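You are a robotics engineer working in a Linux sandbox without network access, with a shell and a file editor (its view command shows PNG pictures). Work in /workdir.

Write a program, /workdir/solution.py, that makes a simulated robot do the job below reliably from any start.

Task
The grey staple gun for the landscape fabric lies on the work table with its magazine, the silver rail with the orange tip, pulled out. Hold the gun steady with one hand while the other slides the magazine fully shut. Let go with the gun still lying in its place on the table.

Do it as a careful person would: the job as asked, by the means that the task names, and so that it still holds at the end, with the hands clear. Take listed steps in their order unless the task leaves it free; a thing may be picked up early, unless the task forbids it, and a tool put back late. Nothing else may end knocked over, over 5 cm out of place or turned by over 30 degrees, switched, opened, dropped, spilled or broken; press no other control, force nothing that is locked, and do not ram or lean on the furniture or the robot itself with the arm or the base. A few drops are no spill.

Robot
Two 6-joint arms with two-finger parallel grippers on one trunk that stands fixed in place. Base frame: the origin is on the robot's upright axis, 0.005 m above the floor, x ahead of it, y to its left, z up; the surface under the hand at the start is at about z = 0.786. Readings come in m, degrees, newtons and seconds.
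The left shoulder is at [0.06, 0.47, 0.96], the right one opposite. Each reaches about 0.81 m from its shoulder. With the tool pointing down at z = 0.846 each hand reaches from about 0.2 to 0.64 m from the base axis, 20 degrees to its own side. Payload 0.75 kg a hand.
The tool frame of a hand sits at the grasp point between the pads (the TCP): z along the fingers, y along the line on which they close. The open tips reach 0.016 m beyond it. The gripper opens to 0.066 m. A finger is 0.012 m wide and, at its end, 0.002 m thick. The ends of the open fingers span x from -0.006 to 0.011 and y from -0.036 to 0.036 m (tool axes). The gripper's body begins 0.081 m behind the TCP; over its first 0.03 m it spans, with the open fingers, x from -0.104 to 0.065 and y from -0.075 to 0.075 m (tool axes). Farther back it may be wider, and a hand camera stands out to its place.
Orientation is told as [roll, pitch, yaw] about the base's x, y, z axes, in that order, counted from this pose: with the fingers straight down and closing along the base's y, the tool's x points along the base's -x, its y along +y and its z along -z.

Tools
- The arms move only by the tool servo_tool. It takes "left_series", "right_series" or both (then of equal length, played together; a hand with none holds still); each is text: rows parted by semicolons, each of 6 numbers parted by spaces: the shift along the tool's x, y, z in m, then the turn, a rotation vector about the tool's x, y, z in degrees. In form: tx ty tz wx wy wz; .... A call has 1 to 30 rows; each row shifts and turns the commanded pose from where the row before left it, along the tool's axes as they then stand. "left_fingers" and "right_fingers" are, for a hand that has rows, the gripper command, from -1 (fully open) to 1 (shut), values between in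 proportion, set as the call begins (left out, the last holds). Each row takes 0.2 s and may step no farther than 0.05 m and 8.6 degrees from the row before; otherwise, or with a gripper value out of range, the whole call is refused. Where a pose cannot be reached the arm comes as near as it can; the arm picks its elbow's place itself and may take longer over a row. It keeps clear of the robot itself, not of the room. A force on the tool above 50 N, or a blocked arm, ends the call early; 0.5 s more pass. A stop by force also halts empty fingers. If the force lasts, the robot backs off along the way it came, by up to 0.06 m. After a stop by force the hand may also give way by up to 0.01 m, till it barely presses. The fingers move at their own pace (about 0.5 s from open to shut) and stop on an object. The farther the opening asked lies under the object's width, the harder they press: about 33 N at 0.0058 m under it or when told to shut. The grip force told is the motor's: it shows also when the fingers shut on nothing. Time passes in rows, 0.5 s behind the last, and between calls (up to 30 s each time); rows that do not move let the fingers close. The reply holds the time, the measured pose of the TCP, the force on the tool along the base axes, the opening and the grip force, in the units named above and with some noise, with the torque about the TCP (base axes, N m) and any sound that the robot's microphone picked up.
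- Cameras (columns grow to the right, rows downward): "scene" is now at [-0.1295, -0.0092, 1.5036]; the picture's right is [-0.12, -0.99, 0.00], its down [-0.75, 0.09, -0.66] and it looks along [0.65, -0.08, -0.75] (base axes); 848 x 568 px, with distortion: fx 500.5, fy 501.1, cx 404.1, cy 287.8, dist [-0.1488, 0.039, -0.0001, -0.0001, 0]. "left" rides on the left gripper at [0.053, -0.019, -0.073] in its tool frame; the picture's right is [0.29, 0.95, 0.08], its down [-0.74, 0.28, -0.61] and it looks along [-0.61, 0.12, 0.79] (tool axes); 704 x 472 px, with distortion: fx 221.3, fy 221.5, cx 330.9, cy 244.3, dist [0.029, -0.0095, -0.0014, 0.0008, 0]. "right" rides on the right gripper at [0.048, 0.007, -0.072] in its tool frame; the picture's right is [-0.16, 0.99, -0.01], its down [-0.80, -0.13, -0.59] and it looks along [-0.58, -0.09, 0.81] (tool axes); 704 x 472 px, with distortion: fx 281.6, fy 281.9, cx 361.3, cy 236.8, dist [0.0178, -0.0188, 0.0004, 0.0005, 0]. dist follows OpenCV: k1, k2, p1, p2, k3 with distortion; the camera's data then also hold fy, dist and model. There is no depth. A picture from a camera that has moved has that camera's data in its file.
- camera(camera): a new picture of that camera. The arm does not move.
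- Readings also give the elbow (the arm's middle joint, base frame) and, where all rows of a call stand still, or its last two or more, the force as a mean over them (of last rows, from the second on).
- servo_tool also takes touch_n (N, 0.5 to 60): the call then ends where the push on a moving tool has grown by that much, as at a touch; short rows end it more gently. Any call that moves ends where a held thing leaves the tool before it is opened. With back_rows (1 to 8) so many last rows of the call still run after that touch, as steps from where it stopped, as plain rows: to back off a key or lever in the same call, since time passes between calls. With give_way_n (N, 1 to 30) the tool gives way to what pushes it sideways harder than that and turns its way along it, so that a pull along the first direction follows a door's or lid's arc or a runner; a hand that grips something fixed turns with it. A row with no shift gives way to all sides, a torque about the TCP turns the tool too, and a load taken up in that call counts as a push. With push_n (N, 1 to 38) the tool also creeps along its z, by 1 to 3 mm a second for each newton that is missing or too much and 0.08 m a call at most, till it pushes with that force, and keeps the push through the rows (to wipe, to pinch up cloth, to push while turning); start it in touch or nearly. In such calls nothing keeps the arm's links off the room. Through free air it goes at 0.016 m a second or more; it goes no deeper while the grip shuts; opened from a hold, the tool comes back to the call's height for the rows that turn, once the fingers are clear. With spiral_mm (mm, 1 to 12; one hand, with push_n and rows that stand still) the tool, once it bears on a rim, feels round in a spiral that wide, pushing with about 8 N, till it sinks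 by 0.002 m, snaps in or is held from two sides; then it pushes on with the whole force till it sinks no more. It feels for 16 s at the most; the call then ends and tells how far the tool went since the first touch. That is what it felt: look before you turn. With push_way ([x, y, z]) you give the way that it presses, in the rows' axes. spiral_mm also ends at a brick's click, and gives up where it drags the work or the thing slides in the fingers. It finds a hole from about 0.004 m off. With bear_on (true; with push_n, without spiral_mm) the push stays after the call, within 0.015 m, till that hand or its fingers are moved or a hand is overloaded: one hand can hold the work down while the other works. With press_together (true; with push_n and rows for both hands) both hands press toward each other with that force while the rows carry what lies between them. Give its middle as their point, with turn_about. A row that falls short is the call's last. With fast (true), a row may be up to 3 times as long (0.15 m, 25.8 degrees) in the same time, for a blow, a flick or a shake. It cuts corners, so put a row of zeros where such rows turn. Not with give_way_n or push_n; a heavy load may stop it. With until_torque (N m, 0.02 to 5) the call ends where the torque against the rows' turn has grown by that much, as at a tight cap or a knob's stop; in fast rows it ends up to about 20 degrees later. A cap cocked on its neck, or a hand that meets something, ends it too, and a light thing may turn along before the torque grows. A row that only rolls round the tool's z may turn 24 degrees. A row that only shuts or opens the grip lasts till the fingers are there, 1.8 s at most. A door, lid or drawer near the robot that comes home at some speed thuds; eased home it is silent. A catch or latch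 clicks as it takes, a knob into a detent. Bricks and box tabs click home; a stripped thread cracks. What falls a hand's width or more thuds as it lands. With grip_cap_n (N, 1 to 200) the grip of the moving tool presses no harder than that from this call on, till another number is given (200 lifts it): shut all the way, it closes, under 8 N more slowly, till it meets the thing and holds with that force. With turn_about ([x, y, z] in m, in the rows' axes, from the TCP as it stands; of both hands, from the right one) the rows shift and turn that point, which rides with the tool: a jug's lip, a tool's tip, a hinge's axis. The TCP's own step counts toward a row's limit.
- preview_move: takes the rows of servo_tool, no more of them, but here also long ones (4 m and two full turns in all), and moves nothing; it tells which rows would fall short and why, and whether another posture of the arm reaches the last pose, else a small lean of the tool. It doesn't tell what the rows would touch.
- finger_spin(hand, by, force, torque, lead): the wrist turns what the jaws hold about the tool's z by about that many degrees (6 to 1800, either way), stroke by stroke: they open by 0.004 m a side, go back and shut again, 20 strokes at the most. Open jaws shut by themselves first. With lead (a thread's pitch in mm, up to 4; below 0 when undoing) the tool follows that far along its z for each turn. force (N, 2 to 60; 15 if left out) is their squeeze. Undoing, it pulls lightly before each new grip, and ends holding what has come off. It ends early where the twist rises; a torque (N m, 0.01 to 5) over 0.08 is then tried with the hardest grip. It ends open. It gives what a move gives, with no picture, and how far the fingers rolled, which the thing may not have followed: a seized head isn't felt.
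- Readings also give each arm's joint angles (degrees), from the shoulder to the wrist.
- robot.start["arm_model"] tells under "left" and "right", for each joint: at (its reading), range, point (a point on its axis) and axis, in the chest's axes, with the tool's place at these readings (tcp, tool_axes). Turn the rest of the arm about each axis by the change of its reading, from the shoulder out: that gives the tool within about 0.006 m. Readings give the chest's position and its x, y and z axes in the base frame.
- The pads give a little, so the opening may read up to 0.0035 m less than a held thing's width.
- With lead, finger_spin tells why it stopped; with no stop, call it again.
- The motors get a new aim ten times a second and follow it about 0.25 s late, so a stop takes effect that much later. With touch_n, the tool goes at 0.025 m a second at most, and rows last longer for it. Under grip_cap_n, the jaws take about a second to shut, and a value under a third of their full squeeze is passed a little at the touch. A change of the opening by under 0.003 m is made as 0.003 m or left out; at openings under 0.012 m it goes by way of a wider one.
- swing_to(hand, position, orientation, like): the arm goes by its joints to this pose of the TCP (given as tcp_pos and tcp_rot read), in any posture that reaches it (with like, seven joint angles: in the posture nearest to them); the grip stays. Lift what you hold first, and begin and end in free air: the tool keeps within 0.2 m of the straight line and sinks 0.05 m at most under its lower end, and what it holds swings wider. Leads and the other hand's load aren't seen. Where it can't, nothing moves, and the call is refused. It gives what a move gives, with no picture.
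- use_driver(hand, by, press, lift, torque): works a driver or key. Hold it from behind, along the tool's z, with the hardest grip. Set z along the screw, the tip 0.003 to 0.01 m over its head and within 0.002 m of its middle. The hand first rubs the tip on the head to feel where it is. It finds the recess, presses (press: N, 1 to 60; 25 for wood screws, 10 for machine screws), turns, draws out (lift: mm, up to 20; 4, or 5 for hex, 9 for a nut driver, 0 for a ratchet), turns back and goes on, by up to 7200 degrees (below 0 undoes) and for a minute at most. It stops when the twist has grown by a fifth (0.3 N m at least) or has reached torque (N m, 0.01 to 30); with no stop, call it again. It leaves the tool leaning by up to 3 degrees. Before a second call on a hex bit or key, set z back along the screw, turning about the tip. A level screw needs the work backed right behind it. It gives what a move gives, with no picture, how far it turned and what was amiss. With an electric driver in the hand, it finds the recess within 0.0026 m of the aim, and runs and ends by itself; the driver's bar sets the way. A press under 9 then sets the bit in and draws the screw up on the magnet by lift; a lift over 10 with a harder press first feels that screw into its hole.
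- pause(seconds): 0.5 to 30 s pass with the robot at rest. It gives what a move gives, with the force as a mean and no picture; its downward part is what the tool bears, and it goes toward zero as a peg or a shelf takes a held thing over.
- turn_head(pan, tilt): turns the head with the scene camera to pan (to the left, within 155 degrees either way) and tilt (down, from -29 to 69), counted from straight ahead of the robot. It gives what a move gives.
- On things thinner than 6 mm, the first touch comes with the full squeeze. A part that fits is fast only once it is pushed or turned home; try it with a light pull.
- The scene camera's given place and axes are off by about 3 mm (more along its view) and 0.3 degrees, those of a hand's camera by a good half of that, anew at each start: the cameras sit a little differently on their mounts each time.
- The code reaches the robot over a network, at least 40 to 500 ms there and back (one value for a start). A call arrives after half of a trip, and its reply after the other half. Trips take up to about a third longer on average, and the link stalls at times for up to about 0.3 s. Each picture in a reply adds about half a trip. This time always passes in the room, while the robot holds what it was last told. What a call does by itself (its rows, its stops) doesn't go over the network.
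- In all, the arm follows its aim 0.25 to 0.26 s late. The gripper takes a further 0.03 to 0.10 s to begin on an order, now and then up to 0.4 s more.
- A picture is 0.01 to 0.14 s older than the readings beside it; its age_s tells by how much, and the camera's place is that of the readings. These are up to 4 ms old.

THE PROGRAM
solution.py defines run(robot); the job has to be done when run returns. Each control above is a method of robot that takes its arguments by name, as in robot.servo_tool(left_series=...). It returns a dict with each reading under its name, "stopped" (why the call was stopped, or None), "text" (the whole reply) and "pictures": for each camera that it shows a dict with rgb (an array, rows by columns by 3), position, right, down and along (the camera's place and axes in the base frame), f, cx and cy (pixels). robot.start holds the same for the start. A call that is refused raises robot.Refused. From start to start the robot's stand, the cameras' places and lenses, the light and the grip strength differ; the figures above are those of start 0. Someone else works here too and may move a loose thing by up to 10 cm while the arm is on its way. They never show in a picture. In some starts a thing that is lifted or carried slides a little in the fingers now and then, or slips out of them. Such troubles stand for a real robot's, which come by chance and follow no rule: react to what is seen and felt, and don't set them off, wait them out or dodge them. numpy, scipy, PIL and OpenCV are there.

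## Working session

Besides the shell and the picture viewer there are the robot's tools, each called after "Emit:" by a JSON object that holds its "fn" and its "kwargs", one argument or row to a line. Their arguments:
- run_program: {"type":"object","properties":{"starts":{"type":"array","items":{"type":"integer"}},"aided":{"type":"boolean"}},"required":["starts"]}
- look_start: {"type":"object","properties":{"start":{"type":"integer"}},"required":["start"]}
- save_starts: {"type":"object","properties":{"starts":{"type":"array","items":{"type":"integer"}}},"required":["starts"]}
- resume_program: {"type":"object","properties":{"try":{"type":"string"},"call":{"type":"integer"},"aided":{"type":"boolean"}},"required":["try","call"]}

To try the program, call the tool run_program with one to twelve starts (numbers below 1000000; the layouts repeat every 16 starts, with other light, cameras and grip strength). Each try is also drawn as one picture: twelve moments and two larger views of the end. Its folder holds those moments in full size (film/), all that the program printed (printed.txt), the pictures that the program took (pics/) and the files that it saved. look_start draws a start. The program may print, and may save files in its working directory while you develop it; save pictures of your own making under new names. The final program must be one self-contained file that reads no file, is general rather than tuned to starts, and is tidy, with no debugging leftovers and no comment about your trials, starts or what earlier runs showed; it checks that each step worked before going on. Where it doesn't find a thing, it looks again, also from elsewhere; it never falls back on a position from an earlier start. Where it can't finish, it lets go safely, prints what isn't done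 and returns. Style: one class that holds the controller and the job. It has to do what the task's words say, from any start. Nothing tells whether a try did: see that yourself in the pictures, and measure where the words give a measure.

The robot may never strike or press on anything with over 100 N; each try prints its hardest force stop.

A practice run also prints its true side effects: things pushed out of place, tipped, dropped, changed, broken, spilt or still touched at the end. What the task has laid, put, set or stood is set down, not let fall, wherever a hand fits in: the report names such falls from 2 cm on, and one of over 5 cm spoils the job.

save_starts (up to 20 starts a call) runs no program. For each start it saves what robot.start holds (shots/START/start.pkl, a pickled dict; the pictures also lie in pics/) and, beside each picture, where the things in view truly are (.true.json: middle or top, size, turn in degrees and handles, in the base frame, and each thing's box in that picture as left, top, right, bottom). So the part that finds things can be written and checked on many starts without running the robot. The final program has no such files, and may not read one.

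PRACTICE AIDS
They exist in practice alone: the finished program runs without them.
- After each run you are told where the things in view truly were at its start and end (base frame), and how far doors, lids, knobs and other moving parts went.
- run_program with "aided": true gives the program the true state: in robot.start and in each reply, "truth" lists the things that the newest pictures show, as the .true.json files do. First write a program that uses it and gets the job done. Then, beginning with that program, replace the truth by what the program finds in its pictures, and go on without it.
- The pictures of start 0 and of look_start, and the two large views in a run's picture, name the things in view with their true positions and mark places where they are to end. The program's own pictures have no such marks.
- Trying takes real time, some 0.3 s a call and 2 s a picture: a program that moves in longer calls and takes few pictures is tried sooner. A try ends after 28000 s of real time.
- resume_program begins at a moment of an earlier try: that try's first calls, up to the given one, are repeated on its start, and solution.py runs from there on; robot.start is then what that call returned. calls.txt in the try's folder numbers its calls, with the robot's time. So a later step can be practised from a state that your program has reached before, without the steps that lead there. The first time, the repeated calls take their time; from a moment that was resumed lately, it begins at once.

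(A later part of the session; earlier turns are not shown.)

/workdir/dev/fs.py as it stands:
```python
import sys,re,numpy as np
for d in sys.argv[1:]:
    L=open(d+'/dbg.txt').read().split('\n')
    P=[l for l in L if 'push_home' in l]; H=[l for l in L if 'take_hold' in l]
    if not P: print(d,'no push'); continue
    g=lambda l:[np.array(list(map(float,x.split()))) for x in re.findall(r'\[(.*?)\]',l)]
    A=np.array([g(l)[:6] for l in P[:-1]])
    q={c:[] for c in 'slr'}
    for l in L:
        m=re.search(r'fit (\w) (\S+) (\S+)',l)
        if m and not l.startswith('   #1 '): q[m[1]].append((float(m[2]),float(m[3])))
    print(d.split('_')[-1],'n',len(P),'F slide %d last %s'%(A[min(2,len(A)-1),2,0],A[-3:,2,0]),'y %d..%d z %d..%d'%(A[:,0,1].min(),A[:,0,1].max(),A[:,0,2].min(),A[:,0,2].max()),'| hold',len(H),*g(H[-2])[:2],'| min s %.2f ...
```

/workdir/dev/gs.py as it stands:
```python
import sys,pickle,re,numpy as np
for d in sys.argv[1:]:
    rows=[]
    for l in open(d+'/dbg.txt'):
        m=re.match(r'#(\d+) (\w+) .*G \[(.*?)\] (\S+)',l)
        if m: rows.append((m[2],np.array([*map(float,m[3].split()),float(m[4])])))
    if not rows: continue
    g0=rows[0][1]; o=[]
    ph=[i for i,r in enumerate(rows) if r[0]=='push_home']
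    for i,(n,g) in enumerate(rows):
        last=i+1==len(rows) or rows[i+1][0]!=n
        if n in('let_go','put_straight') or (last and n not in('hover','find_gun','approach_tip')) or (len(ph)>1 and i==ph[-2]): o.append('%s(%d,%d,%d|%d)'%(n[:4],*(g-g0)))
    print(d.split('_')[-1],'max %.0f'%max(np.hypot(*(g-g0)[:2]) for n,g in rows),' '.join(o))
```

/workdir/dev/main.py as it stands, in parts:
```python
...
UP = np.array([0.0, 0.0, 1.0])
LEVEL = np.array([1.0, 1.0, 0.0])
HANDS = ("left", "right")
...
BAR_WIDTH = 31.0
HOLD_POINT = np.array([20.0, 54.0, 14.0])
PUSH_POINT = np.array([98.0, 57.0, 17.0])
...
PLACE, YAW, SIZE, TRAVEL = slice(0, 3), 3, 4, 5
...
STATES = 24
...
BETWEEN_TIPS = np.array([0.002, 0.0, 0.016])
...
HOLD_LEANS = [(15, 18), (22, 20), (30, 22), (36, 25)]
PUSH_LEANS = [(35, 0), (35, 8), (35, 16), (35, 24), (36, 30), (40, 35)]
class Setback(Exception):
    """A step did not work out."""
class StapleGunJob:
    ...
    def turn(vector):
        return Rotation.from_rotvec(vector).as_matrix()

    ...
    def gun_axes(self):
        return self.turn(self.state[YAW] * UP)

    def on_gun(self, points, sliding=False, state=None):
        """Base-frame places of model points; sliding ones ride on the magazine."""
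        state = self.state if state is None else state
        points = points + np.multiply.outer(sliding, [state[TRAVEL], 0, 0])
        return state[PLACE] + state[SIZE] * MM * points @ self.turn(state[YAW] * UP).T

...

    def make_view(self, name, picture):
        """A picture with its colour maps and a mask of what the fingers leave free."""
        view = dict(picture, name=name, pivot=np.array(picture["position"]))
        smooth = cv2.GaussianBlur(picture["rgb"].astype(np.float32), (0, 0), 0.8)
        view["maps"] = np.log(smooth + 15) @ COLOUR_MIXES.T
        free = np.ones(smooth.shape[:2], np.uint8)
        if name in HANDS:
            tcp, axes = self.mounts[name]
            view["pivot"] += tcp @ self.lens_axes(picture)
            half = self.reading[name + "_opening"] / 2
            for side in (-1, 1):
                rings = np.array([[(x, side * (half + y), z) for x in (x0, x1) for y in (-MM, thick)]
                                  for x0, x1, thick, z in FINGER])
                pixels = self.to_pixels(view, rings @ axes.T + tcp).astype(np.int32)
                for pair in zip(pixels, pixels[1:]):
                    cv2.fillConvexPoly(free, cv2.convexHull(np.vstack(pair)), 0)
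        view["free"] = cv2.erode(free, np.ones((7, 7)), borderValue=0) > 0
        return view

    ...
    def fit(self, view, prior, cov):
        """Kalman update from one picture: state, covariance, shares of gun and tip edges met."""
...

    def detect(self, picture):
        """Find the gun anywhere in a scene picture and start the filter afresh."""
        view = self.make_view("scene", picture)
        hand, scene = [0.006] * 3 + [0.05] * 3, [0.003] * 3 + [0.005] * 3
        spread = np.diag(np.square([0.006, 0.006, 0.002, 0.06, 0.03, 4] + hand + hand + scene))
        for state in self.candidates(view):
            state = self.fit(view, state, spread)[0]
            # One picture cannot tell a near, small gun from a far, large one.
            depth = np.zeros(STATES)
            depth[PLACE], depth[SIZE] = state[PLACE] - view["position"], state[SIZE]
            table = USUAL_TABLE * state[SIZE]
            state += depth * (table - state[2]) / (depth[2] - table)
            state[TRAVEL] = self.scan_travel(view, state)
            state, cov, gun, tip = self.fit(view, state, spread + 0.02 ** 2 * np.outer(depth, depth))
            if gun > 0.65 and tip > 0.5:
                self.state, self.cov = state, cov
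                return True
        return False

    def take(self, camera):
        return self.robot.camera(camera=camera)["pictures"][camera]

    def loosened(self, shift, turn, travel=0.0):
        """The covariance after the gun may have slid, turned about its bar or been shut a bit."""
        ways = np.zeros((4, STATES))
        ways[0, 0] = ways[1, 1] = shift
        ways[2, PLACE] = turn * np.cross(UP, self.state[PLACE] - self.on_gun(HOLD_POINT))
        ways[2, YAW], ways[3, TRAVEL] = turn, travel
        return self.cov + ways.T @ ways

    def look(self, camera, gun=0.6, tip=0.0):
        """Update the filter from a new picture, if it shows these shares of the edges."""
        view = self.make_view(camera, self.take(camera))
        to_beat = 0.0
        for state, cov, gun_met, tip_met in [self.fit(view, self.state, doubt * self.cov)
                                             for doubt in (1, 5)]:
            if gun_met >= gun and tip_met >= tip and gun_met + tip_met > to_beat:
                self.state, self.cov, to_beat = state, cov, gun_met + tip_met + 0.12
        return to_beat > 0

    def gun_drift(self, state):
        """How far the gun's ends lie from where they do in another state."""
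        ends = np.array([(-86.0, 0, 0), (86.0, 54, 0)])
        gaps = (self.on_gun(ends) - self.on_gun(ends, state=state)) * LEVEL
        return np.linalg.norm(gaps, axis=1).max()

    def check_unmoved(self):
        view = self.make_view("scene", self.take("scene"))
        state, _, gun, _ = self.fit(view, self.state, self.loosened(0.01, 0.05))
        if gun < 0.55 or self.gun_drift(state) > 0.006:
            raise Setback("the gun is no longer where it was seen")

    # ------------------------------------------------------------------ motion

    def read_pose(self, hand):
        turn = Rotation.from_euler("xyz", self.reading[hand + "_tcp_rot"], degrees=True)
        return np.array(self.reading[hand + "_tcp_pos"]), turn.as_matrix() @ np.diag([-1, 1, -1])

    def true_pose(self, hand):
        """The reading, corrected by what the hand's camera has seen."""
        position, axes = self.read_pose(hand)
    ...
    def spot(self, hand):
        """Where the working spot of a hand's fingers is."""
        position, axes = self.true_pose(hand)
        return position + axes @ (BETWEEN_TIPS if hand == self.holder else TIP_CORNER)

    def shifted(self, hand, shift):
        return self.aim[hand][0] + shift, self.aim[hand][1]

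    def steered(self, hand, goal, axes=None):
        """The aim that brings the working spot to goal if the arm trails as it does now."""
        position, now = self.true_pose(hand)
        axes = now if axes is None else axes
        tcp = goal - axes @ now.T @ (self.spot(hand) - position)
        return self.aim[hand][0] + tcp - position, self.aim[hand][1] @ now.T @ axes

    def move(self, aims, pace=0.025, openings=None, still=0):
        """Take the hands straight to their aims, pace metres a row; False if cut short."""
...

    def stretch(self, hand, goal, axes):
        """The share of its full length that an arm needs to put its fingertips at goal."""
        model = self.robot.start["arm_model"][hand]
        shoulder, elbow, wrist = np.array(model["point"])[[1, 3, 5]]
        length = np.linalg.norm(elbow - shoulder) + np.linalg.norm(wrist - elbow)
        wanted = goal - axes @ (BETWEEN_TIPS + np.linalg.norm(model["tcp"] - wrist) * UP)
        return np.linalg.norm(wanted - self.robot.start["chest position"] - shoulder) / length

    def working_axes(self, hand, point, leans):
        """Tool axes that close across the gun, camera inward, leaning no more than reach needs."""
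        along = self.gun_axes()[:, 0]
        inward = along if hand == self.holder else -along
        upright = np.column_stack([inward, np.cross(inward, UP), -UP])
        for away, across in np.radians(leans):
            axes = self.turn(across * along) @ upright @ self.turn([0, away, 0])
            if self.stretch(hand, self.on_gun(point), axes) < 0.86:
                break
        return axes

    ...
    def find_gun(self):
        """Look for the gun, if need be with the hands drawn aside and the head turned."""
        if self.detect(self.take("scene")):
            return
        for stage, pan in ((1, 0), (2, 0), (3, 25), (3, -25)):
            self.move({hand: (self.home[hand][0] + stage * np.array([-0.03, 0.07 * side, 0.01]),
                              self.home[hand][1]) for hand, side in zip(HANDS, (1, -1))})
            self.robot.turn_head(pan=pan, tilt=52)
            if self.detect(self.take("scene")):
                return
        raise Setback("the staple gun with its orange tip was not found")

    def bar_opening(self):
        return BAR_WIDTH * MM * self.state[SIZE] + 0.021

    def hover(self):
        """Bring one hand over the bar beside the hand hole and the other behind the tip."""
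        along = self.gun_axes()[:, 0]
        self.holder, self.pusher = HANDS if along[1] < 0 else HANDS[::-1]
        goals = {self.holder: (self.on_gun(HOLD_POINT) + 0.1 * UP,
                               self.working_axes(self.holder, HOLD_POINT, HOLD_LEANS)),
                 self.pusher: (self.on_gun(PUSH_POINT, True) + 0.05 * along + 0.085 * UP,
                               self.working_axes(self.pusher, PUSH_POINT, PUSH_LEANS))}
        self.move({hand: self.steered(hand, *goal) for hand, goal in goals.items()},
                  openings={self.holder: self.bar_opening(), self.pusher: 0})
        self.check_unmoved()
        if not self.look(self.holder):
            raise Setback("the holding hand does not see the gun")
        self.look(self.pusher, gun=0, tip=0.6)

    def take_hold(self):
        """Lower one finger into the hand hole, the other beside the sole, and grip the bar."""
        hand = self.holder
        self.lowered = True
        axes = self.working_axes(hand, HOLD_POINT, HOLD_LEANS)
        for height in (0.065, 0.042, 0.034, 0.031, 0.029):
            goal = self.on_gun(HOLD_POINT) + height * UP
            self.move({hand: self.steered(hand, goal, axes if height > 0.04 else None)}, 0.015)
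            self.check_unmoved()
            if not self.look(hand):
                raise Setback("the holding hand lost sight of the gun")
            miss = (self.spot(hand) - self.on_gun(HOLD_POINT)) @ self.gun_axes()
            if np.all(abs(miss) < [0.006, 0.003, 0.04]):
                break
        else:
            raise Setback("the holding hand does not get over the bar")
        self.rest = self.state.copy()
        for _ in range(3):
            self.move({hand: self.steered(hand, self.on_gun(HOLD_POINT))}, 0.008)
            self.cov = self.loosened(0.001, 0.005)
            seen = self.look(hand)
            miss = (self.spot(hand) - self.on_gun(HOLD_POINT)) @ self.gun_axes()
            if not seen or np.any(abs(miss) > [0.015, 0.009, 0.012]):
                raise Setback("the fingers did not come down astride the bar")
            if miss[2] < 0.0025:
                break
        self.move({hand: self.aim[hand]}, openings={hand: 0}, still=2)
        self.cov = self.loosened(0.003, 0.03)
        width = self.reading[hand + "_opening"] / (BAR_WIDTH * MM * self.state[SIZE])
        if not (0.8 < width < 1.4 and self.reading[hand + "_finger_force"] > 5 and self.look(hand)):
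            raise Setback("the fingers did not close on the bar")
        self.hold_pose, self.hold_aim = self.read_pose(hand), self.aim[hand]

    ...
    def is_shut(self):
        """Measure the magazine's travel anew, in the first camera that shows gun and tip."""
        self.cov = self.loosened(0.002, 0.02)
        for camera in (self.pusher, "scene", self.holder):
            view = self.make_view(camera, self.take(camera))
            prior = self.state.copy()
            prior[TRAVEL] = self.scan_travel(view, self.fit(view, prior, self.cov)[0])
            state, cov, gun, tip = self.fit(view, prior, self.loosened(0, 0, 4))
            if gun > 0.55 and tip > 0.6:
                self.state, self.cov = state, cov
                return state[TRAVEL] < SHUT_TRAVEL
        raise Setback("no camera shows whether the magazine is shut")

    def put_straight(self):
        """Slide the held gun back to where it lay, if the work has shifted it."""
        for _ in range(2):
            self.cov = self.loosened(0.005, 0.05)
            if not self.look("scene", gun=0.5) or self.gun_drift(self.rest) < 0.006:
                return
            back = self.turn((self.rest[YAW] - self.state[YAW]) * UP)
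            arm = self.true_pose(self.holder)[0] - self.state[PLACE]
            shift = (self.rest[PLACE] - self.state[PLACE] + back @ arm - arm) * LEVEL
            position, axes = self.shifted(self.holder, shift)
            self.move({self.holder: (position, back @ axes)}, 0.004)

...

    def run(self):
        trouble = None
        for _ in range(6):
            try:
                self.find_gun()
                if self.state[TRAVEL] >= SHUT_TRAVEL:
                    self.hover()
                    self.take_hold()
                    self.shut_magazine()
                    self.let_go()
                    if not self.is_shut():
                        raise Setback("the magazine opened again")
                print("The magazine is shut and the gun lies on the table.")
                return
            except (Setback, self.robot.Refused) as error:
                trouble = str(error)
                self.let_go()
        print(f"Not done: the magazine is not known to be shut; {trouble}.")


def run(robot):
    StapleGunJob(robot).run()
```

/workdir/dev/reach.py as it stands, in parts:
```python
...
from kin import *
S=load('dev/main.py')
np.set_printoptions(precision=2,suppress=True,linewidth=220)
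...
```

```bash
cd /workdir && cp dev/main.py dev/main_v2.py && python3 - <<'EOF'
s=open('dev/main.py').read()
def rep(a,b):
    global s
    assert s.count(a)==1,(a,s.count(a)); s=s.replace(a,b)
def between(a,b,new):
    global s
    i=s.index(a); j=s.index(b,i); s=s[:i]+new+s[j:]
rep("HOLD_POINT = np.array([20.0, 54.0, 14.0])","HOLD_POINT = np.array([20.0, 56.5, 15.0])")
rep("self.state[SIZE] + 0.021","self.state[SIZE] + 0.016")
between("    def gun_drift(","    # ------------------------------------------------------------------ motion",'''    def displacement(self, earlier):
        """The gun's state in a new scene picture and how far it has moved; None if unseen."""
        prior = earlier.copy()
        prior[TRAVEL] = self.state[TRAVEL]
        cov = 1e-8 * np.eye(STATES) + self.play(0.01, 0.05, 2)
        state, _, gun, _ = self.fit(self.new_view("scene"), prior, cov)
        ends = np.array([(-86.0, 0, 0), (86.0, 54, 0)])
        gaps = self.on_gun(ends, state=state) - self.on_gun(ends, state=earlier)
        return (state, np.linalg.norm(gaps, axis=1).max()) if gun > 0.5 else (None, None)

    def check_unmoved(self):
        state, distance = self.displacement(self.state)
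        if state is None or distance > 0.006:
            raise Setback("the gun is no longer where it was seen")

''')
between("    def take(self","    def look(",'''    def play(self, shift, turn, travel=0.0):
        """Covariance of the gun sliding, turning about its bar and being shut a bit."""
        ways = np.zeros((4, STATES))
        ways[0, 0] = ways[1, 1] = shift
        ways[2, PLACE] = turn * np.cross(UP, self.state[PLACE] - self.on_gun(HOLD_POINT))
        ways[2, YAW], ways[3, TRAVEL] = turn, travel
        return ways.T @ ways

''')
rep('''    def make_view(self, name, picture):
        """A picture with its colour maps and a mask of what the fingers leave free."""
''','''    def new_view(self, name):
        """A new picture with its colour maps and a mask of what the fingers leave free."""
        picture = self.robot.camera(camera=name)["pictures"][name]
''')
s=s.replace("self.make_view(camera, self.take(camera))","self.new_view(camera)")
s=s.replace("self.cov = self.loosened(","self.cov += self.play(")
rep("self.loosened(0, 0, 4)","self.cov + self.play(0, 0, 4)")
s=s.replace('self.detect(self.take("scene"))','self.detect()')
rep("def detect(self, picture)","def detect(self)")
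rep('self.make_view("scene", picture)','self.new_view("scene")')
between("    def stretch(","    def working_axes(",'''    def arm_joints(self, hand):
        """Shoulder, elbow, wrist and TCP as the arm's model gives them."""
        model = self.robot.start["arm_model"][hand]
        return np.array([*model["point"][1::2], model["tcp"]]) + self.robot.start["chest position"]

    def raised(self, hand, height):
        """The aim at that height over the table, reached by the shoulder alone so as not to sway."""
        position, axes = self.aim[hand]
        shoulder = self.arm_joints(hand)[0]
        axle = np.cross(position - shoulder, UP)
        swing = self.turn(max(self.state[2] + height - position[2], 0) * axle / (axle @ axle))
        return shoulder + swing @ (position - shoulder), swing @ axes

    def stretch(self, hand, goal, axes):
        """The share of its full length that an arm needs to put its fingertips at goal."""
        joints = self.arm_joints(hand)
        upper, fore, gripper = np.linalg.norm(np.diff(joints, axis=0), axis=1)
        wrist = goal - axes @ (BETWEEN_TIPS + gripper * UP)
        return np.linalg.norm(wrist - joints[0]) / (upper + fore)

''')
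between("        goals = {self.holder: (self.on_gun(HOLD","        self.check_unmoved()",'''        hold_axes = self.working_axes(self.holder, HOLD_POINT, HOLD_LEANS)
        push_axes = self.working_axes(self.pusher, PUSH_POINT, PUSH_LEANS)
        over_bar = self.on_gun(HOLD_POINT) - 0.11 * hold_axes[:, 2]
        behind_tip = self.on_gun(PUSH_POINT, True) + 0.05 * along + 0.085 * UP
        self.move({self.holder: self.steered(self.holder, over_bar, hold_axes),
                   self.pusher: self.steered(self.pusher, behind_tip, push_axes)},
                  openings={self.holder: self.bar_opening(), self.pusher: 0})
''')
between("        for height in (0.065","        self.move({hand: self.aim[hand]}, openings={hand: 0}",'''        for gap in (0.07, 0.047, 0.039, 0.036, 0.034, 0.033):
            goal = self.on_gun(HOLD_POINT) - gap * axes[:, 2]
            self.move({hand: self.steered(hand, goal, axes if gap > 0.04 else None)}, 0.015)
            self.check_unmoved()
            if not self.look(hand):
                raise Setback("the holding hand lost sight of the gun")
            if np.all(abs((self.spot(hand) - self.on_gun(HOLD_POINT)) @ axes) < [0.006, 0.0025, 0.043]):
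                break
        else:
            raise Setback("the holding hand does not get over the bar")
        self.rest = self.state.copy()
        for _ in range(2):
            self.move({hand: self.steered(hand, self.on_gun(HOLD_POINT))}, 0.008)
            self.cov += self.play(0.001, 0.005)
            seen = self.look(hand)
            miss = (self.spot(hand) - self.on_gun(HOLD_POINT)) @ self.gun_axes()
            if not seen or np.any(abs(miss) > [0.015, 0.009, 0.012]):
                raise Setback("the fingers did not come down astride the bar")
            if miss[2] < 0.0025:
                break
''')
between("    def put_straight(","    def run(self)",'''    def put_back(self):
        """Slide the held gun back to where it lay, if the work has shifted it."""
        for _ in range(4):
            state, distance = self.displacement(self.rest)
            if state is None or distance < 0.009:
                return
            back = self.turn((self.rest[YAW] - state[YAW]) * UP)
            shift = self.on_gun(HOLD_POINT, state=self.rest) - self.on_gun(HOLD_POINT, state=state)
            position, axes = self.shifted(self.holder, 0.8 * shift * LEVEL)
            self.move({self.holder: (position, back @ axes)}, 0.005)
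            self.state[PLACE], self.state[YAW] = self.rest[PLACE], self.rest[YAW]
            self.cov += self.play(0.005, 0.03)

    def let_go(self):
        """Open the holding hand and lift both hands clear."""
        if not self.lowered:
            return
        hand = self.holder
        if self.hold_pose is not None:
            self.put_back()
        slack = self.shifted(hand, (self.read_pose(hand)[0] - self.aim[hand][0]) * LEVEL)
        self.move({hand: slack}, openings={hand: self.bar_opening()}, still=2)
        self.move({hand: self.raised(hand, 0.14) for hand in HANDS}, 0.015)
        self.lowered, self.hold_pose = False, None

''')
open('dev/main.py','w').write(s)
EOF
grep -n "loosened\|make_view\|self.take(\|gun_drift" dev/main.py; cat dev/main.py dev/dbg.py > solution.py; python3 dev/replay.py runs/006_start3 solution.py; tail -5 dev/o/dbg.txt | cut -c1-200; sed -n 268,295p dev/main.py
```

```text
#12 take_hold t9 | l [ 0. -4. 32.] lag [70. 71. -1.] F [-1. -3.  4.] op 0.0509 G [372. 137. 777.] 89.0 
   #13 fit s 0.85 0.98 [368.1 140.5 761.9] 89.2 k 0.954 trav 101.3 e [ 0.  -0.8  0.1] [-0.  0. -0.] true [372. 137. 763.] 89 k 0.953 trav 101.6
   #14 fit l 0.94 0.00 [368.  140.9 761.8] 89.4 k 0.954 trav 101.8 e [-2.4  4.1 -3.4] [ 1.8  0.2 -1.1] true [372. 137. 763.] 89 k 0.953 trav 101.6
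   #14 fit l 0.94 0.00 [368.  140.9 761.8] 89.4 k 0.954 trav 101.8 e [-2.5  4.2 -3.4] [ 1.7  0.1 -1.1] true [372. 137. 763.] 89 k 0.953 trav 101.6
#15 take_hold t11 | l [ 1. -1. -1.] lag [ 80.  80. -34.] F [ 0. -2.  6.] op 0.0509 G [372. 137. 777.] 89.0 
                for outline, fill in ((CASING[0], 1), (LEVER[0], 1), (RAIL, 0.7), (HOLE[0], 0.5)):
                    cv2.fillPoly(plan, [np.rint(outline @ to_cells + half).astype(np.int32)], fill)
                scores = cv2.filter2D(troughs, -1, plan / (zoom * size))
                _, score, _, (column, row) = cv2.minMaxLoc(scores)
                state = np.zeros(STATES)
                state[PLACE] = view["position"] + (plane[row, column] - view["position"]) / zoom
                state[2:6] = USUAL_TABLE * size, yaw, size, FULL_TRAVEL
                found.append((score, state))
        return [state for _, state in sorted(found, key=lambda entry: -entry[0])[:6]]

    def scan_travel(self, view, state):
        """The travel that puts the magazine's tip on the most orange spot of its line."""
        travels = np.arange(0, 1.15 * FULL_TRAVEL)
        middles = np.append(np.mean(TIP[0], 0), 20) + np.outer(travels, [1, 0, 0])
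        shades = self.pick(view["maps"], self.project(view, state, middles, False), ORANGE)
        return travels[np.argmin(cv2.blur(shades, (1, 7)))]

    def detect(self):
        """Find the gun anywhere in a scene picture and start the filter afresh."""
        view = self.new_view("scene")
        hand, scene = [0.006] * 3 + [0.05] * 3, [0.003] * 3 + [0.005] * 3
        spread = np.diag(np.square([0.006, 0.006, 0.002, 0.06, 0.03, 4] + hand + hand + scene))
        for state in self.candidates(view):
            state = self.fit(view, state, spread)[0]
            # One picture cannot tell a near, small gun from a far, large one.
            depth = np.zeros(STATES)
            depth[PLACE], depth[SIZE] = state[PLACE] - view["position"], state[SIZE]
            table = USUAL_TABLE * state[SIZE]diverged at 16
```

Emit:
{"fn": "run_program", "kwargs": {
  "starts": [0,17,18,22,23,24,26,27,28,29,30,31],
  "aided": true
}}

```text
start 0: the program ran to its end; ended at 69 s after 62 calls; force stops 0; side effects: none; picture: runs/007_start0/film.png
truly, at the start (base frame, m): staple gun middle [0.397, 0.014, 0.8], turned 83.0 degrees; staple magazine middle [0.442, -0.131, 0.8], slid to 0.0957 (shut 0.0, open 0.101); staple gun lever middle [0.325, 0.011, 0.8], turned to -0.0 degrees (shut 0.0, open 27.0); magazine catch middle [0.418, -0.179, 0.8], slid to -0.0 (shut 0.0, open 0.005); walnut stain tin middle [0.661, -0.181, 0.843], turned 145.0 degrees; sanding block middle [0.456, 0.338, 0.799], turned -97.0 degrees; staple strip middle [0.654, 0.203, 0.794], turned -117.0 degrees; staple box middle [0.662, 0.199, 0.794], turned -117.0 degrees; staple strip middle [0.67, 0.195, 0.794], turned -117.0 degrees; large landscape fabric sheet middle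 [0.694, -0.576, 0.79], its own corners [[0.446, -0.813, 0.8], [0.51, -0.284, 0.787], [0.523, -0.284, 0.806], [0.46, -0.813, 0.8]], 18% lying open
truly, at the end (base frame, m): staple gun middle [0.403, 0.016, 0.8], turned 82.0 degrees; staple magazine middle [0.458, -0.036, 0.8], slid to 0.0008 (shut 0.0, open 0.101); magazine catch middle [0.432, -0.084, 0.8], slid to -0.0 (shut 0.0, open 0.005); staple gun lever middle [0.33, 0.014, 0.8], turned to -0.0 degrees (shut 0.0, open 27.0); walnut stain tin middle [0.661, -0.181, 0.843], turned 145.0 degrees; sanding block middle [0.456, 0.338, 0.799], turned -97.0 degrees; herb box middle [0.87, 0.083, 0.856], turned -95.0 degrees
truly, parts that move: staple magazine slides from 0 (shut) to 101 (open) mm: 95.7 at the start, 0.8 to 95.7 on the way, 0.8 at the end; staple gun lever turns from 0 (shut) to 27 (open) degrees: -0 at the start, -0 to -0 on the way, -0 at the end; magazine catch slides from 0 (shut) to 5 (open) mm: -0 at the start, -0 to -0 on the way, -0 at the end
The magazine is shut and the gun lies on the table.
fmax 33

start 17: the program ran to its end; ended at 69 s after 90 calls; force stops 0; side effects: none; picture: runs/007_start17/film.png
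truly, at the start (base frame, m): staple gun middle [0.44, 0.166, 0.894], turned 83.0 degrees; staple magazine middle [0.489, 0.004, 0.894], slid to 0.1069 (shut 0.0, open 0.112); staple gun lever middle [0.359, 0.162, 0.894], turned to -0.0 degrees (shut 0.0, open 27.0); magazine catch middle [0.462, -0.049, 0.894], slid to -0.0 (shut 0.0, open 0.005); spray can cap middle [0.655, 0.207, 1.133], turned 98.0 degrees; wasp spray can middle [0.655, 0.207, 1.01], turned 98.0 degrees; sanding block middle [0.504, 0.525, 0.895], turned -97.0 degrees; staple strip middle [0.732, 0.339, 0.888], turned -102.0 degrees
truly, at the end (base frame, m): staple gun middle [0.471, 0.153, 0.894], turned 79.0 degrees; staple magazine middle [0.528, 0.091, 0.894], slid to 0.0008 (shut 0.0, open 0.112); magazine catch middle [0.497, 0.041, 0.894], slid to -0.0 (shut 0.0, open 0.005); wasp spray can middle [0.655, 0.207, 1.01], turned 98.0 degrees; staple gun lever middle [0.39, 0.155, 0.894], turned to -0.0 degrees (shut 0.0, open 27.0); spray can cap middle [0.655, 0.207, 1.133], turned 98.0 degrees; staple strip middle [0.732, 0.339, 0.888], turned -102.0 degrees; staple box middle [0.743, 0.336, 0.888], turned -102.0 degrees; staple strip middle [0.753, 0.334, 0.888], turned -102.0 degrees; sanding block middle [0.504, 0.525, 0.895], turned -97.0 degrees
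truly, parts that move: staple magazine slides from 0 (shut) to 112 (open) mm: 106.9 at the start, 0.8 to 106.9 on the way, 0.8 at the end; staple gun lever turns from 0 (shut) to 27 (open) degrees: -0 at the start, -0 to -0 on the way, -0 at the end; magazine catch slides from 0 (shut) to 5 (open) mm: -0 at the start, -0 to -0 on the way, -0 at the end
SETBACK the fingers did not close on the bar
The magazine is shut and the gun lies on the table.
fmax 43

start 18: the program ran to its end; ended at 67 s after 60 calls; force stops 0; side effects: none; picture: runs/007_start18/film.png
truly, at the start (base frame, m): staple gun middle [0.319, 0.121, 0.766], turned 86.0 degrees; staple magazine middle [0.366, -0.023, 0.766], slid to 0.0975 (shut 0.0, open 0.098); staple gun lever middle [0.249, 0.115, 0.766], turned to -0.0 degrees (shut 0.0, open 27.0); magazine catch middle [0.345, -0.069, 0.766], slid to -0.0 (shut 0.0, open 0.005); sanding block middle [0.362, 0.435, 0.766], turned -94.0 degrees; staple strip middle [0.593, 0.359, 0.761], turned -42.0 degrees; staple box middle [0.599, 0.366, 0.76], turned -42.0 degrees; staple strip middle [0.605, 0.372, 0.761], turned -42.0 degrees; jug cap middle [0.554, 0.503, 1.023], turned 118.0 degrees; motor oil jug middle [0.528, 0.552, 0.894], turned 118.0 degrees; herb box middle [0.779, 0.124, 0.82], turned -94.0 degrees
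truly, at the end (base frame, m): staple gun middle [0.321, 0.124, 0.766], turned 86.0 degrees; staple magazine middle [0.377, 0.077, 0.766], slid to 0.0007 (shut 0.0, open 0.098); magazine catch middle [0.355, 0.03, 0.766], slid to -0.0 (shut 0.0, open 0.005); staple gun lever middle [0.251, 0.118, 0.766], turned to -0.0 degrees (shut 0.0, open 27.0); sanding block middle [0.362, 0.435, 0.766], turned -94.0 degrees; herb box middle [0.779, 0.124, 0.82], turned -94.0 degrees
truly, parts that move: staple magazine slides from 0 (shut) to 98 (open) mm: 97.5 at the start, 0.7 to 97.5 on the way, 0.7 at the end; staple gun lever turns from 0 (shut) to 27 (open) degrees: -0 at the start, -0 to -0 on the way, -0 at the end; magazine catch slides from 0 (shut) to 5 (open) mm: -0 at the start, -0 to -0 on the way, -0 at the end
The magazine is shut and the gun lies on the table.
fmax 38

start 22: the program ran to its end; ended at 65 s after 62 calls; force stops 0; side effects: none; picture: runs/007_start22/film.png
truly, at the start (base frame, m): staple gun middle [0.368, 0.121, 0.803], turned 92.0 degrees; staple magazine middle [0.434, -0.023, 0.803], slid to 0.1021 (shut 0.0, open 0.102); magazine catch middle [0.417, -0.074, 0.803], slid to -0.0 (shut 0.0, open 0.005); staple gun lever middle [0.296, 0.107, 0.803], turned to -0.0 degrees (shut 0.0, open 27.0); sanding block middle [0.378, 0.453, 0.804], turned -88.0 degrees; staple strip middle [0.607, 0.325, 0.797], turned -129.0 degrees; staple box middle [0.615, 0.318, 0.798], turned -129.0 degrees
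truly, at the end (base frame, m): staple gun middle [0.372, 0.124, 0.803], turned 92.0 degrees; staple magazine middle [0.435, 0.081, 0.803], slid to 0.0008 (shut 0.0, open 0.102); magazine catch middle [0.418, 0.03, 0.803], slid to -0.0 (shut 0.0, open 0.005); staple gun lever middle [0.3, 0.11, 0.803], turned to -0.0 degrees (shut 0.0, open 27.0); sanding block middle [0.378, 0.453, 0.804], turned -88.0 degrees; herb box middle [0.835, 0.207, 0.86], turned -87.0 degrees
truly, parts that move: staple magazine slides from 0 (shut) to 102 (open) mm: 102.1 at the start, 0.8 to 102.1 on the way, 0.8 at the end; magazine catch slides from 0 (shut) to 5 (open) mm: -0 at the start, -0 to -0 on the way, -0 at the end; staple gun lever turns from 0 (shut) to 27 (open) degrees: -0 at the start, -0 to -0 on the way, -0 at the end
The magazine is shut and the gun lies on the table.
fmax 33

start 23: the program ran to its end; ended at 66 s after 60 calls; force stops 0; side effects: none; picture: runs/007_start23/film.png
truly, at the start (base frame, m): staple gun middle [0.312, 0.1, 0.776], turned 91.0 degrees; staple magazine middle [0.371, -0.034, 0.776], slid to 0.0937 (shut 0.0, open 0.097); magazine catch middle [0.354, -0.082, 0.776], slid to -0.0 (shut 0.0, open 0.005); staple gun lever middle [0.243, 0.089, 0.776], turned to -0.0 degrees (shut 0.0, open 27.0); sanding block middle [0.328, 0.414, 0.776], turned -89.0 degrees; staple strip middle [0.569, 0.334, 0.771], turned -89.0 degrees; staple box middle [0.578, 0.334, 0.771], turned -89.0 degrees; staple strip middle [0.586, 0.334, 0.771], turned -89.0 degrees; small spray bottle middle [0.531, 0.48, 0.866], turned -153.0 degrees
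truly, at the end (base frame, m): staple gun middle [0.314, 0.103, 0.776], turned 91.0 degrees; staple magazine middle [0.373, 0.062, 0.776], slid to 0.0007 (shut 0.0, open 0.097); magazine catch middle [0.356, 0.014, 0.776], slid to -0.0 (shut 0.0, open 0.005); staple gun lever middle [0.245, 0.09, 0.776], turned to -0.0 degrees (shut 0.0, open 27.0); sanding block middle [0.328, 0.414, 0.776], turned -89.0 degrees; herb box middle [0.763, 0.179, 0.83], turned -89.0 degrees; small spray bottle middle [0.531, 0.48, 0.866], turned -153.0 degrees
truly, parts that move: staple magazine slides from 0 (shut) to 97 (open) mm: 93.7 at the start, 0.7 to 93.7 on the way, 0.7 at the end; magazine catch slides from 0 (shut) to 5 (open) mm: -0 at the start, -0 to -0 on the way, -0 at the end; staple gun lever turns from 0 (shut) to 27 (open) degrees: -0 at the start, -0 to -0 on the way, -0 at the end
The magazine is shut and the gun lies on the table.
fmax 36

start 24: the program ran to its end; ended at 48 s after 66 calls; force stops 0; side effects: none; picture: runs/007_start24/film.png
truly, at the start (base frame, m): staple gun middle [0.408, 0.093, 0.78], turned 93.0 degrees; staple magazine middle [0.475, -0.046, 0.78], slid to 0.0991 (shut 0.0, open 0.099); magazine catch middle [0.459, -0.096, 0.78], slid to -0.0 (shut 0.0, open 0.005); staple gun lever middle [0.338, 0.078, 0.78], turned to -0.0 degrees (shut 0.0, open 27.0); sanding block middle [0.412, 0.415, 0.78], turned -87.0 degrees; putty tin middle [0.653, 0.209, 0.821], turned -57.0 degrees; grease tin middle [0.666, 0.05, 0.837], turned 67.0 degrees
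truly, at the end (base frame, m): staple gun middle [0.413, 0.093, 0.78], turned 93.0 degrees; staple magazine middle [0.475, 0.053, 0.78], slid to 0.0007 (shut 0.0, open 0.099); magazine catch middle [0.459, 0.002, 0.78], slid to -0.0 (shut 0.0, open 0.005); staple gun lever middle [0.343, 0.077, 0.78], turned to -0.0 degrees (shut 0.0, open 27.0); grease tin middle [0.666, 0.05, 0.837], turned 67.0 degrees; putty tin middle [0.653, 0.209, 0.821], turned -57.0 degrees; staple box middle [0.627, 0.341, 0.775], turned -139.0 degrees; staple strip middle [0.622, 0.347, 0.774], turned -139.0 degrees; sanding block middle [0.412, 0.415, 0.78], turned -87.0 degrees; herb box middle [0.857, 0.187, 0.835], turned -88.0 degrees
truly, parts that move: staple magazine slides from 0 (shut) to 99 (open) mm: 99.1 at the start, 0.7 to 99.1 on the way, 0.7 at the end; magazine catch slides from 0 (shut) to 5 (open) mm: -0 at the start, -0 to -0 on the way, -0 at the end; staple gun lever turns from 0 (shut) to 27 (open) degrees: -0 at the start, -0 to -0 on the way, -0 at the end
#53 push_home t36 {'heard': 'thud'}
The magazine is shut and the gun lies on the table.
fmax 39

start 26: the program ran to its end; ended at 53 s after 62 calls; force stops 0; side effects: none; picture: runs/007_start26/film.png
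truly, at the start (base frame, m): staple gun middle [0.351, 0.069, 0.782], turned 91.0 degrees; staple magazine middle [0.412, -0.072, 0.782], slid to 0.0986 (shut 0.0, open 0.099); magazine catch middle [0.394, -0.121, 0.782], slid to -0.0 (shut 0.0, open 0.005); staple gun lever middle [0.281, 0.057, 0.782], turned to -0.0 degrees (shut 0.0, open 27.0); sanding block middle [0.368, 0.389, 0.784], turned -89.0 degrees; staple strip middle [0.591, 0.299, 0.776], turned -121.0 degrees; staple box middle [0.599, 0.294, 0.777], turned -121.0 degrees; staple strip middle [0.608, 0.289, 0.776], turned -121.0 degrees
truly, at the end (base frame, m): staple gun middle [0.355, 0.071, 0.782], turned 91.0 degrees; staple magazine middle [0.415, 0.028, 0.782], slid to 0.0007 (shut 0.0, open 0.099); magazine catch middle [0.397, -0.021, 0.782], slid to -0.0 (shut 0.0, open 0.005); staple gun lever middle [0.285, 0.059, 0.782], turned to -0.0 degrees (shut 0.0, open 27.0); sanding block middle [0.368, 0.389, 0.784], turned -89.0 degrees; herb box middle [0.797, 0.166, 0.837], turned -97.0 degrees
truly, parts that move: staple magazine slides from 0 (shut) to 99 (open) mm: 98.6 at the start, 0.7 to 98.6 on the way, 0.7 at the end; magazine catch slides from 0 (shut) to 5 (open) mm: -0 at the start, -0 to -0 on the way, -0 at the end; staple gun lever turns from 0 (shut) to 27 (open) degrees: -0 at the start, -0 to -0 on the way, -0 at the end
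#51 push_home t42 {'heard': 'thud'}
The magazine is shut and the gun lies on the table.
fmax 33

start 27: the program ran to its end; ended at 75 s after 69 calls; force stops 0; side effects: none; picture: runs/007_start27/film.png
truly, at the start (base frame, m): staple gun middle [0.373, 0.118, 0.856], turned 85.0 degrees; staple magazine middle [0.426, -0.042, 0.856], slid to 0.1085 (shut 0.0, open 0.109); magazine catch middle [0.401, -0.094, 0.856], slid to -0.0 (shut 0.0, open 0.005); staple gun lever middle [0.295, 0.112, 0.856], turned to -0.0 degrees (shut 0.0, open 27.0); sanding block middle [0.424, 0.468, 0.857], turned -95.0 degrees; oak stain tin middle [0.656, 0.205, 0.901], turned 22.0 degrees
truly, at the end (base frame, m): staple gun middle [0.375, 0.119, 0.856], turned 85.0 degrees; staple magazine middle [0.436, 0.065, 0.856], slid to 0.0008 (shut 0.0, open 0.109); magazine catch middle [0.411, 0.014, 0.856], slid to -0.0 (shut 0.0, open 0.005); staple gun lever middle [0.297, 0.113, 0.856], turned to -0.0 degrees (shut 0.0, open 27.0); oak stain tin middle [0.656, 0.205, 0.901], turned 22.0 degrees; sanding block middle [0.424, 0.468, 0.857], turned -95.0 degrees
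truly, parts that move: staple magazine slides from 0 (shut) to 109 (open) mm: 108.5 at the start, 0.8 to 108.5 on the way, 0.8 at the end; magazine catch slides from 0 (shut) to 5 (open) mm: -0 at the start, -0 to -0 on the way, -0 at the end; staple gun lever turns from 0 (shut) to 27 (open) degrees: -0 at the start, -0 to -0 on the way, -0 at the end
#56 push_home t59 {'heard': 'thud'}
The magazine is shut and the gun lies on the table.
fmax 40

start 28: the program ran to its end; ended at 46 s after 62 calls; force stops 0; side effects: none; picture: runs/007_start28/film.png
truly, at the start (base frame, m): staple gun middle [0.379, 0.108, 0.809], turned 93.0 degrees; staple magazine middle [0.447, -0.026, 0.809], slid to 0.0944 (shut 0.0, open 0.101); staple gun lever middle [0.309, 0.093, 0.809], turned to -0.0 degrees (shut 0.0, open 27.0); magazine catch middle [0.431, -0.077, 0.809], slid to -0.0 (shut 0.0, open 0.005); sanding block middle [0.382, 0.436, 0.809], turned -87.0 degrees; staple strip middle [0.647, 0.309, 0.804], turned -71.0 degrees; staple box middle [0.657, 0.313, 0.804], turned -71.0 degrees
truly, at the end (base frame, m): staple gun middle [0.383, 0.113, 0.809], turned 92.0 degrees; staple magazine middle [0.445, 0.07, 0.809], slid to 0.0008 (shut 0.0, open 0.101); magazine catch middle [0.428, 0.02, 0.809], slid to -0.0 (shut 0.0, open 0.005); staple gun lever middle [0.312, 0.099, 0.809], turned to -0.0 degrees (shut 0.0, open 27.0); sanding block middle [0.382, 0.436, 0.809], turned -87.0 degrees; clay pot middle [0.601, 0.465, 0.848], turned -28.0 degrees; herb box middle [0.845, 0.211, 0.865], turned -87.0 degrees
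truly, parts that move: staple magazine slides from 0 (shut) to 101 (open) mm: 94.4 at the start, 0.8 to 94.4 on the way, 0.8 at the end; staple gun lever turns from 0 (shut) to 27 (open) degrees: -0 at the start, -0 to -0 on the way, -0 at the end; magazine catch slides from 0 (shut) to 5 (open) mm: -0 at the start, -0 to -0 on the way, -0 at the end
The magazine is shut and the gun lies on the table.
fmax 35

start 29: the program ran to its end; ended at 59 s after 62 calls; force stops 0; side effects: none; picture: runs/007_start29/film.png
truly, at the start (base frame, m): staple gun middle [0.367, 0.133, 0.77], turned 93.0 degrees; staple magazine middle [0.431, 0.005, 0.77], slid to 0.0894 (shut 0.0, open 0.097); magazine catch middle [0.415, -0.044, 0.77], slid to -0.0 (shut 0.0, open 0.005); staple gun lever middle [0.298, 0.119, 0.77], turned to -0.0 degrees (shut 0.0, open 27.0); sanding block middle [0.372, 0.449, 0.77], turned -87.0 degrees; wood glue bottle middle [0.589, 0.461, 0.906], turned -139.0 degrees; staple strip middle [0.581, 0.348, 0.764], turned -127.0 degrees; staple box middle [0.588, 0.343, 0.764], turned -127.0 degrees; staple strip middle [0.595, 0.338, 0.764], turned -127.0 degrees
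truly, at the end (base frame, m): staple gun middle [0.37, 0.136, 0.77], turned 92.0 degrees; staple magazine middle [0.431, 0.096, 0.77], slid to 0.0007 (shut 0.0, open 0.097); magazine catch middle [0.414, 0.047, 0.77], slid to -0.0 (shut 0.0, open 0.005); staple gun lever middle [0.302, 0.123, 0.77], turned to -0.0 degrees (shut 0.0, open 27.0); staple strip middle [0.581, 0.348, 0.764], turned -127.0 degrees; staple box middle [0.588, 0.343, 0.764], turned -127.0 degrees; sanding block middle [0.372, 0.449, 0.77], turned -87.0 degrees; wood glue bottle middle [0.589, 0.461, 0.906], turned -139.0 degrees; herb box middle [0.817, 0.228, 0.824], turned -87.0 degrees
truly, parts that move: staple magazine slides from 0 (shut) to 97 (open) mm: 89.4 at the start, 0.7 to 89.4 on the way, 0.7 at the end; magazine catch slides from 0 (shut) to 5 (open) mm: -0 at the start, -0 to -0 on the way, -0 at the end; staple gun lever turns from 0 (shut) to 27 (open) degrees: -0 at the start, -0 to -0 on the way, -0 at the end
The magazine is shut and the gun lies on the table.
fmax 38

start 30: the program ran to its end; ended at 70 s after 64 calls; force stops 0; side effects: none; picture: runs/007_start30/film.png
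truly, at the start (base frame, m): staple gun middle [0.372, 0.105, 0.909], turned 93.0 degrees; staple magazine middle [0.448, -0.053, 0.909], slid to 0.1131 (shut 0.0, open 0.113); staple gun lever middle [0.292, 0.089, 0.909], turned to -0.0 degrees (shut 0.0, open 27.0); magazine catch middle [0.429, -0.11, 0.909], slid to -0.0 (shut 0.0, open 0.005); spray can cap middle [0.63, 0.249, 1.069], turned -97.0 degrees; black paint can middle [0.63, 0.249, 0.985], turned -97.0 degrees; filler tin middle [0.667, -0.037, 0.963], turned -147.0 degrees; sanding block middle [0.378, 0.473, 0.908], turned -87.0 degrees
truly, at the end (base frame, m): staple gun middle [0.379, 0.107, 0.909], turned 93.0 degrees; staple magazine middle [0.45, 0.061, 0.909], slid to 0.0008 (shut 0.0, open 0.113); magazine catch middle [0.432, 0.004, 0.909], slid to -0.0 (shut 0.0, open 0.005); staple gun lever middle [0.299, 0.089, 0.909], turned to -0.0 degrees (shut 0.0, open 27.0); filler tin middle [0.667, -0.037, 0.963], turned -147.0 degrees; black paint can middle [0.63, 0.249, 0.985], turned -97.0 degrees; spray can cap middle [0.63, 0.249, 1.069], turned -97.0 degrees; sanding block middle [0.378, 0.473, 0.908], turned -87.0 degrees
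truly, parts that move: staple magazine slides from 0 (shut) to 113 (open) mm: 113.1 at the start, 0.8 to 113.1 on the way, 0.8 at the end; staple gun lever turns from 0 (shut) to 27 (open) degrees: -0 at the start, -0 to -0 on the way, -0 at the end; magazine catch slides from 0 (shut) to 5 (open) mm: -0 at the start, -0 to -0 on the way, -0 at the end
The magazine is shut and the gun lies on the table.
fmax 37

start 31: the program ran to its end; ended at 49 s after 62 calls; force stops 0; side effects: none; picture: runs/007_start31/film.png
truly, at the start (base frame, m): staple gun middle [0.363, 0.151, 0.773], turned 92.0 degrees; staple magazine middle [0.427, 0.013, 0.773], slid to 0.0979 (shut 0.0, open 0.098); magazine catch middle [0.41, -0.036, 0.773], slid to -0.0 (shut 0.0, open 0.005); spray can cap middle [0.627, 0.264, 0.981], turned 119.0 degrees; staple gun lever middle [0.294, 0.137, 0.773], turned to -0.0 degrees (shut 0.0, open 27.0); sanding block middle [0.371, 0.469, 0.773], turned -88.0 degrees; wasp spray can middle [0.627, 0.264, 0.873], turned 119.0 degrees; staple strip middle [0.593, 0.379, 0.766], turned -58.0 degrees; staple box middle [0.601, 0.384, 0.766], turned -58.0 degrees; staple strip middle [0.61, 0.389, 0.766], turned -58.0 degrees
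truly, at the end (base frame, m): staple gun middle [0.369, 0.156, 0.773], turned 92.0 degrees; staple magazine middle [0.43, 0.115, 0.773], slid to 0.0007 (shut 0.0, open 0.098); magazine catch middle [0.413, 0.066, 0.773], slid to -0.0 (shut 0.0, open 0.005); staple gun lever middle [0.3, 0.141, 0.773], turned to -0.0 degrees (shut 0.0, open 27.0); wasp spray can middle [0.627, 0.264, 0.873], turned 119.0 degrees; spray can cap middle [0.627, 0.264, 0.981], turned 119.0 degrees; staple strip middle [0.593, 0.379, 0.766], turned -58.0 degrees; staple box middle [0.601, 0.384, 0.766], turned -58.0 degrees; staple strip middle [0.61, 0.389, 0.766], turned -58.0 degrees; sanding block middle [0.371, 0.469, 0.773], turned -88.0 degrees; herb box middle [0.818, 0.242, 0.827], turned -88.0 degrees
truly, parts that move: staple magazine slides from 0 (shut) to 98 (open) mm: 97.9 at the start, 0.7 to 97.9 on the way, 0.7 at the end; magazine catch slides from 0 (shut) to 5 (open) mm: -0 at the start, -0 to -0 on the way, -0 at the end; staple gun lever turns from 0 (shut) to 27 (open) degrees: -0 at the start, -0 to -0 on the way, -0 at the end
The magazine is shut and the gun lies on the table.
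fmax 34
```

```bash
cd /workdir && python3 dev/gs.py runs/007_*; python3 dev/fs.py runs/007_*
```

```text
start0 max 8 take(1,0,0|0) push(5,3,0|1) push(7,3,0|0) shut(6,2,1|-1) let_(6,2,0|-1) let_(6,2,0|-1)
start17 max 35 take(19,-10,0|-5) let_(30,-14,0|-4) let_(29,-14,0|-4) take(29,-14,0|-4) push(33,-9,0|-3) push(34,-8,0|-3) shut(31,-13,0|-4) let_(31,-13,0|-4) let_(31,-13,0|-4)
start18 max 6 take(-1,0,0|-1) push(2,3,0|-1) push(4,4,0|0) shut(2,3,0|0) let_(2,3,0|0) let_(2,3,0|0)
start22 max 6 take(2,0,0|0) push(4,2,0|1) push(5,3,0|0) shut(4,3,1|0) let_(4,3,0|0) let_(4,3,0|0)
start23 max 4 take(0,0,0|-1) push(1,3,0|0) push(2,3,0|1) shut(2,3,0|0) let_(2,3,0|0) let_(2,3,0|0)
start24 max 9 take(4,-1,1|-1) push(6,5,0|-1) push(8,5,1|-1) shut(8,4,1|-1) put_(5,0,1|0) let_(3,0,0|0) let_(5,0,0|0)
start26 max 4 take(2,-1,1|0) push(3,2,0|0) push(4,2,0|0) shut(4,2,1|0) let_(4,2,0|0) let_(4,2,0|0)
start27 max 11 take(4,0,0|0) push(7,7,0|-1) push(7,8,0|-1) shut(6,6,1|-2) put_(3,1,1|0) let_(2,1,0|0) let_(2,1,0|0)
start28 max 9 take(3,0,1|0) push(5,7,0|0) push(5,7,1|-1) shut(4,5,1|-1) let_(4,5,0|-1) let_(4,5,0|-1)
start29 max 5 take(0,0,0|0) push(2,4,0|-1) push(3,4,0|-1) shut(3,4,0|-1) let_(3,4,0|-1) let_(3,3,0|-1)
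start30 max 7 take(4,0,0|0) push(6,3,0|1) push(7,2,0|0) shut(7,2,0|0) let_(7,2,0|0) let_(7,2,0|0)
start31 max 8 take(3,0,0|0) push(5,3,0|1) push(6,5,0|1) shut(6,5,0|0) let_(6,5,0|0) let_(6,5,0|0)
start0 n 15 F slide 9 last [23. 25. 30.] y -1..3 z -2..1 | hold 5 [-0.  0. -0.] [-2. -1.  7.] | min s 0.75 l 0.80 rtip 0.92 SB 0
start17 n 17 F slide 16 last [33. 37. 42.] y -1..8 z -3..1 | hold 11 [0. 0. 0.] [-1. -3.  1.] | min s 0.80 l 0.45 rtip 0.95 SB 1
start18 n 14 F slide 12 last [27. 30. 36.] y -1..2 z -3..1 | hold 5 [-0. -0. -1.] [-1. -2.  3.] | min s 0.73 l 0.81 rtip 0.88 SB 0
start22 n 15 F slide 11 last [25. 28. 30.] y -1..2 z -2..0 | hold 5 [-0.  1.  0.] [-1. -2.  3.] | min s 0.73 l 0.86 rtip 0.84 SB 0
start23 n 14 F slide 12 last [25. 29. 33.] y -1..2 z -3..1 | hold 5 [ 1. -1. -0.] [-0. -2.  4.] | min s 0.76 l 0.82 rtip 0.92 SB 0
start24 n 16 F slide 11 last [26. 28. 34.] y -1..6 z -4..1 | hold 5 [ 1. -0. -0.] [-0. -3.  4.] | min s 0.70 l 0.82 rtip 0.95 SB 0
start26 n 15 F slide 10 last [24. 26. 30.] y -1..2 z -2..0 | hold 5 [-1. -0.  1.] [-1. -2.  4.] | min s 0.76 l 0.86 rtip 0.79 SB 0
start27 n 16 F slide 13 last [27. 31. 37.] y -1..5 z -2..1 | hold 6 [-1.  0. -0.] [-2. -2.  3.] | min s 0.77 l 0.90 rtip 0.82 SB 0
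start28 n 15 F slide 12 last [25. 26. 31.] y -1..4 z -2..1 | hold 5 [-0.  1. -1.] [-1. -2.  2.] | min s 0.74 l 0.80 rtip 0.95 SB 0
start29 n 15 F slide 12 last [27. 30. 35.] y 0..6 z -4..0 | hold 5 [-1.  1.  0.] [-1. -2.  3.] | min s 0.72 l 0.89 rtip 0.97 SB 0
start30 n 16 F slide 11 last [25. 29. 33.] y -1..4 z -2..1 | hold 5 [0. 0. 1.] [-1. -4.  4.] | min s 0.75 l 0.83 rtip 0.82 SB 0
start31 n 15 F slide 11 last [25. 27. 32.] y -1..3 z -3..2 | hold 5 [-1.  2.  1.] [-1. -1.  3.] | min s 0.71 l 0.84 rtip 0.89 SB 0
```

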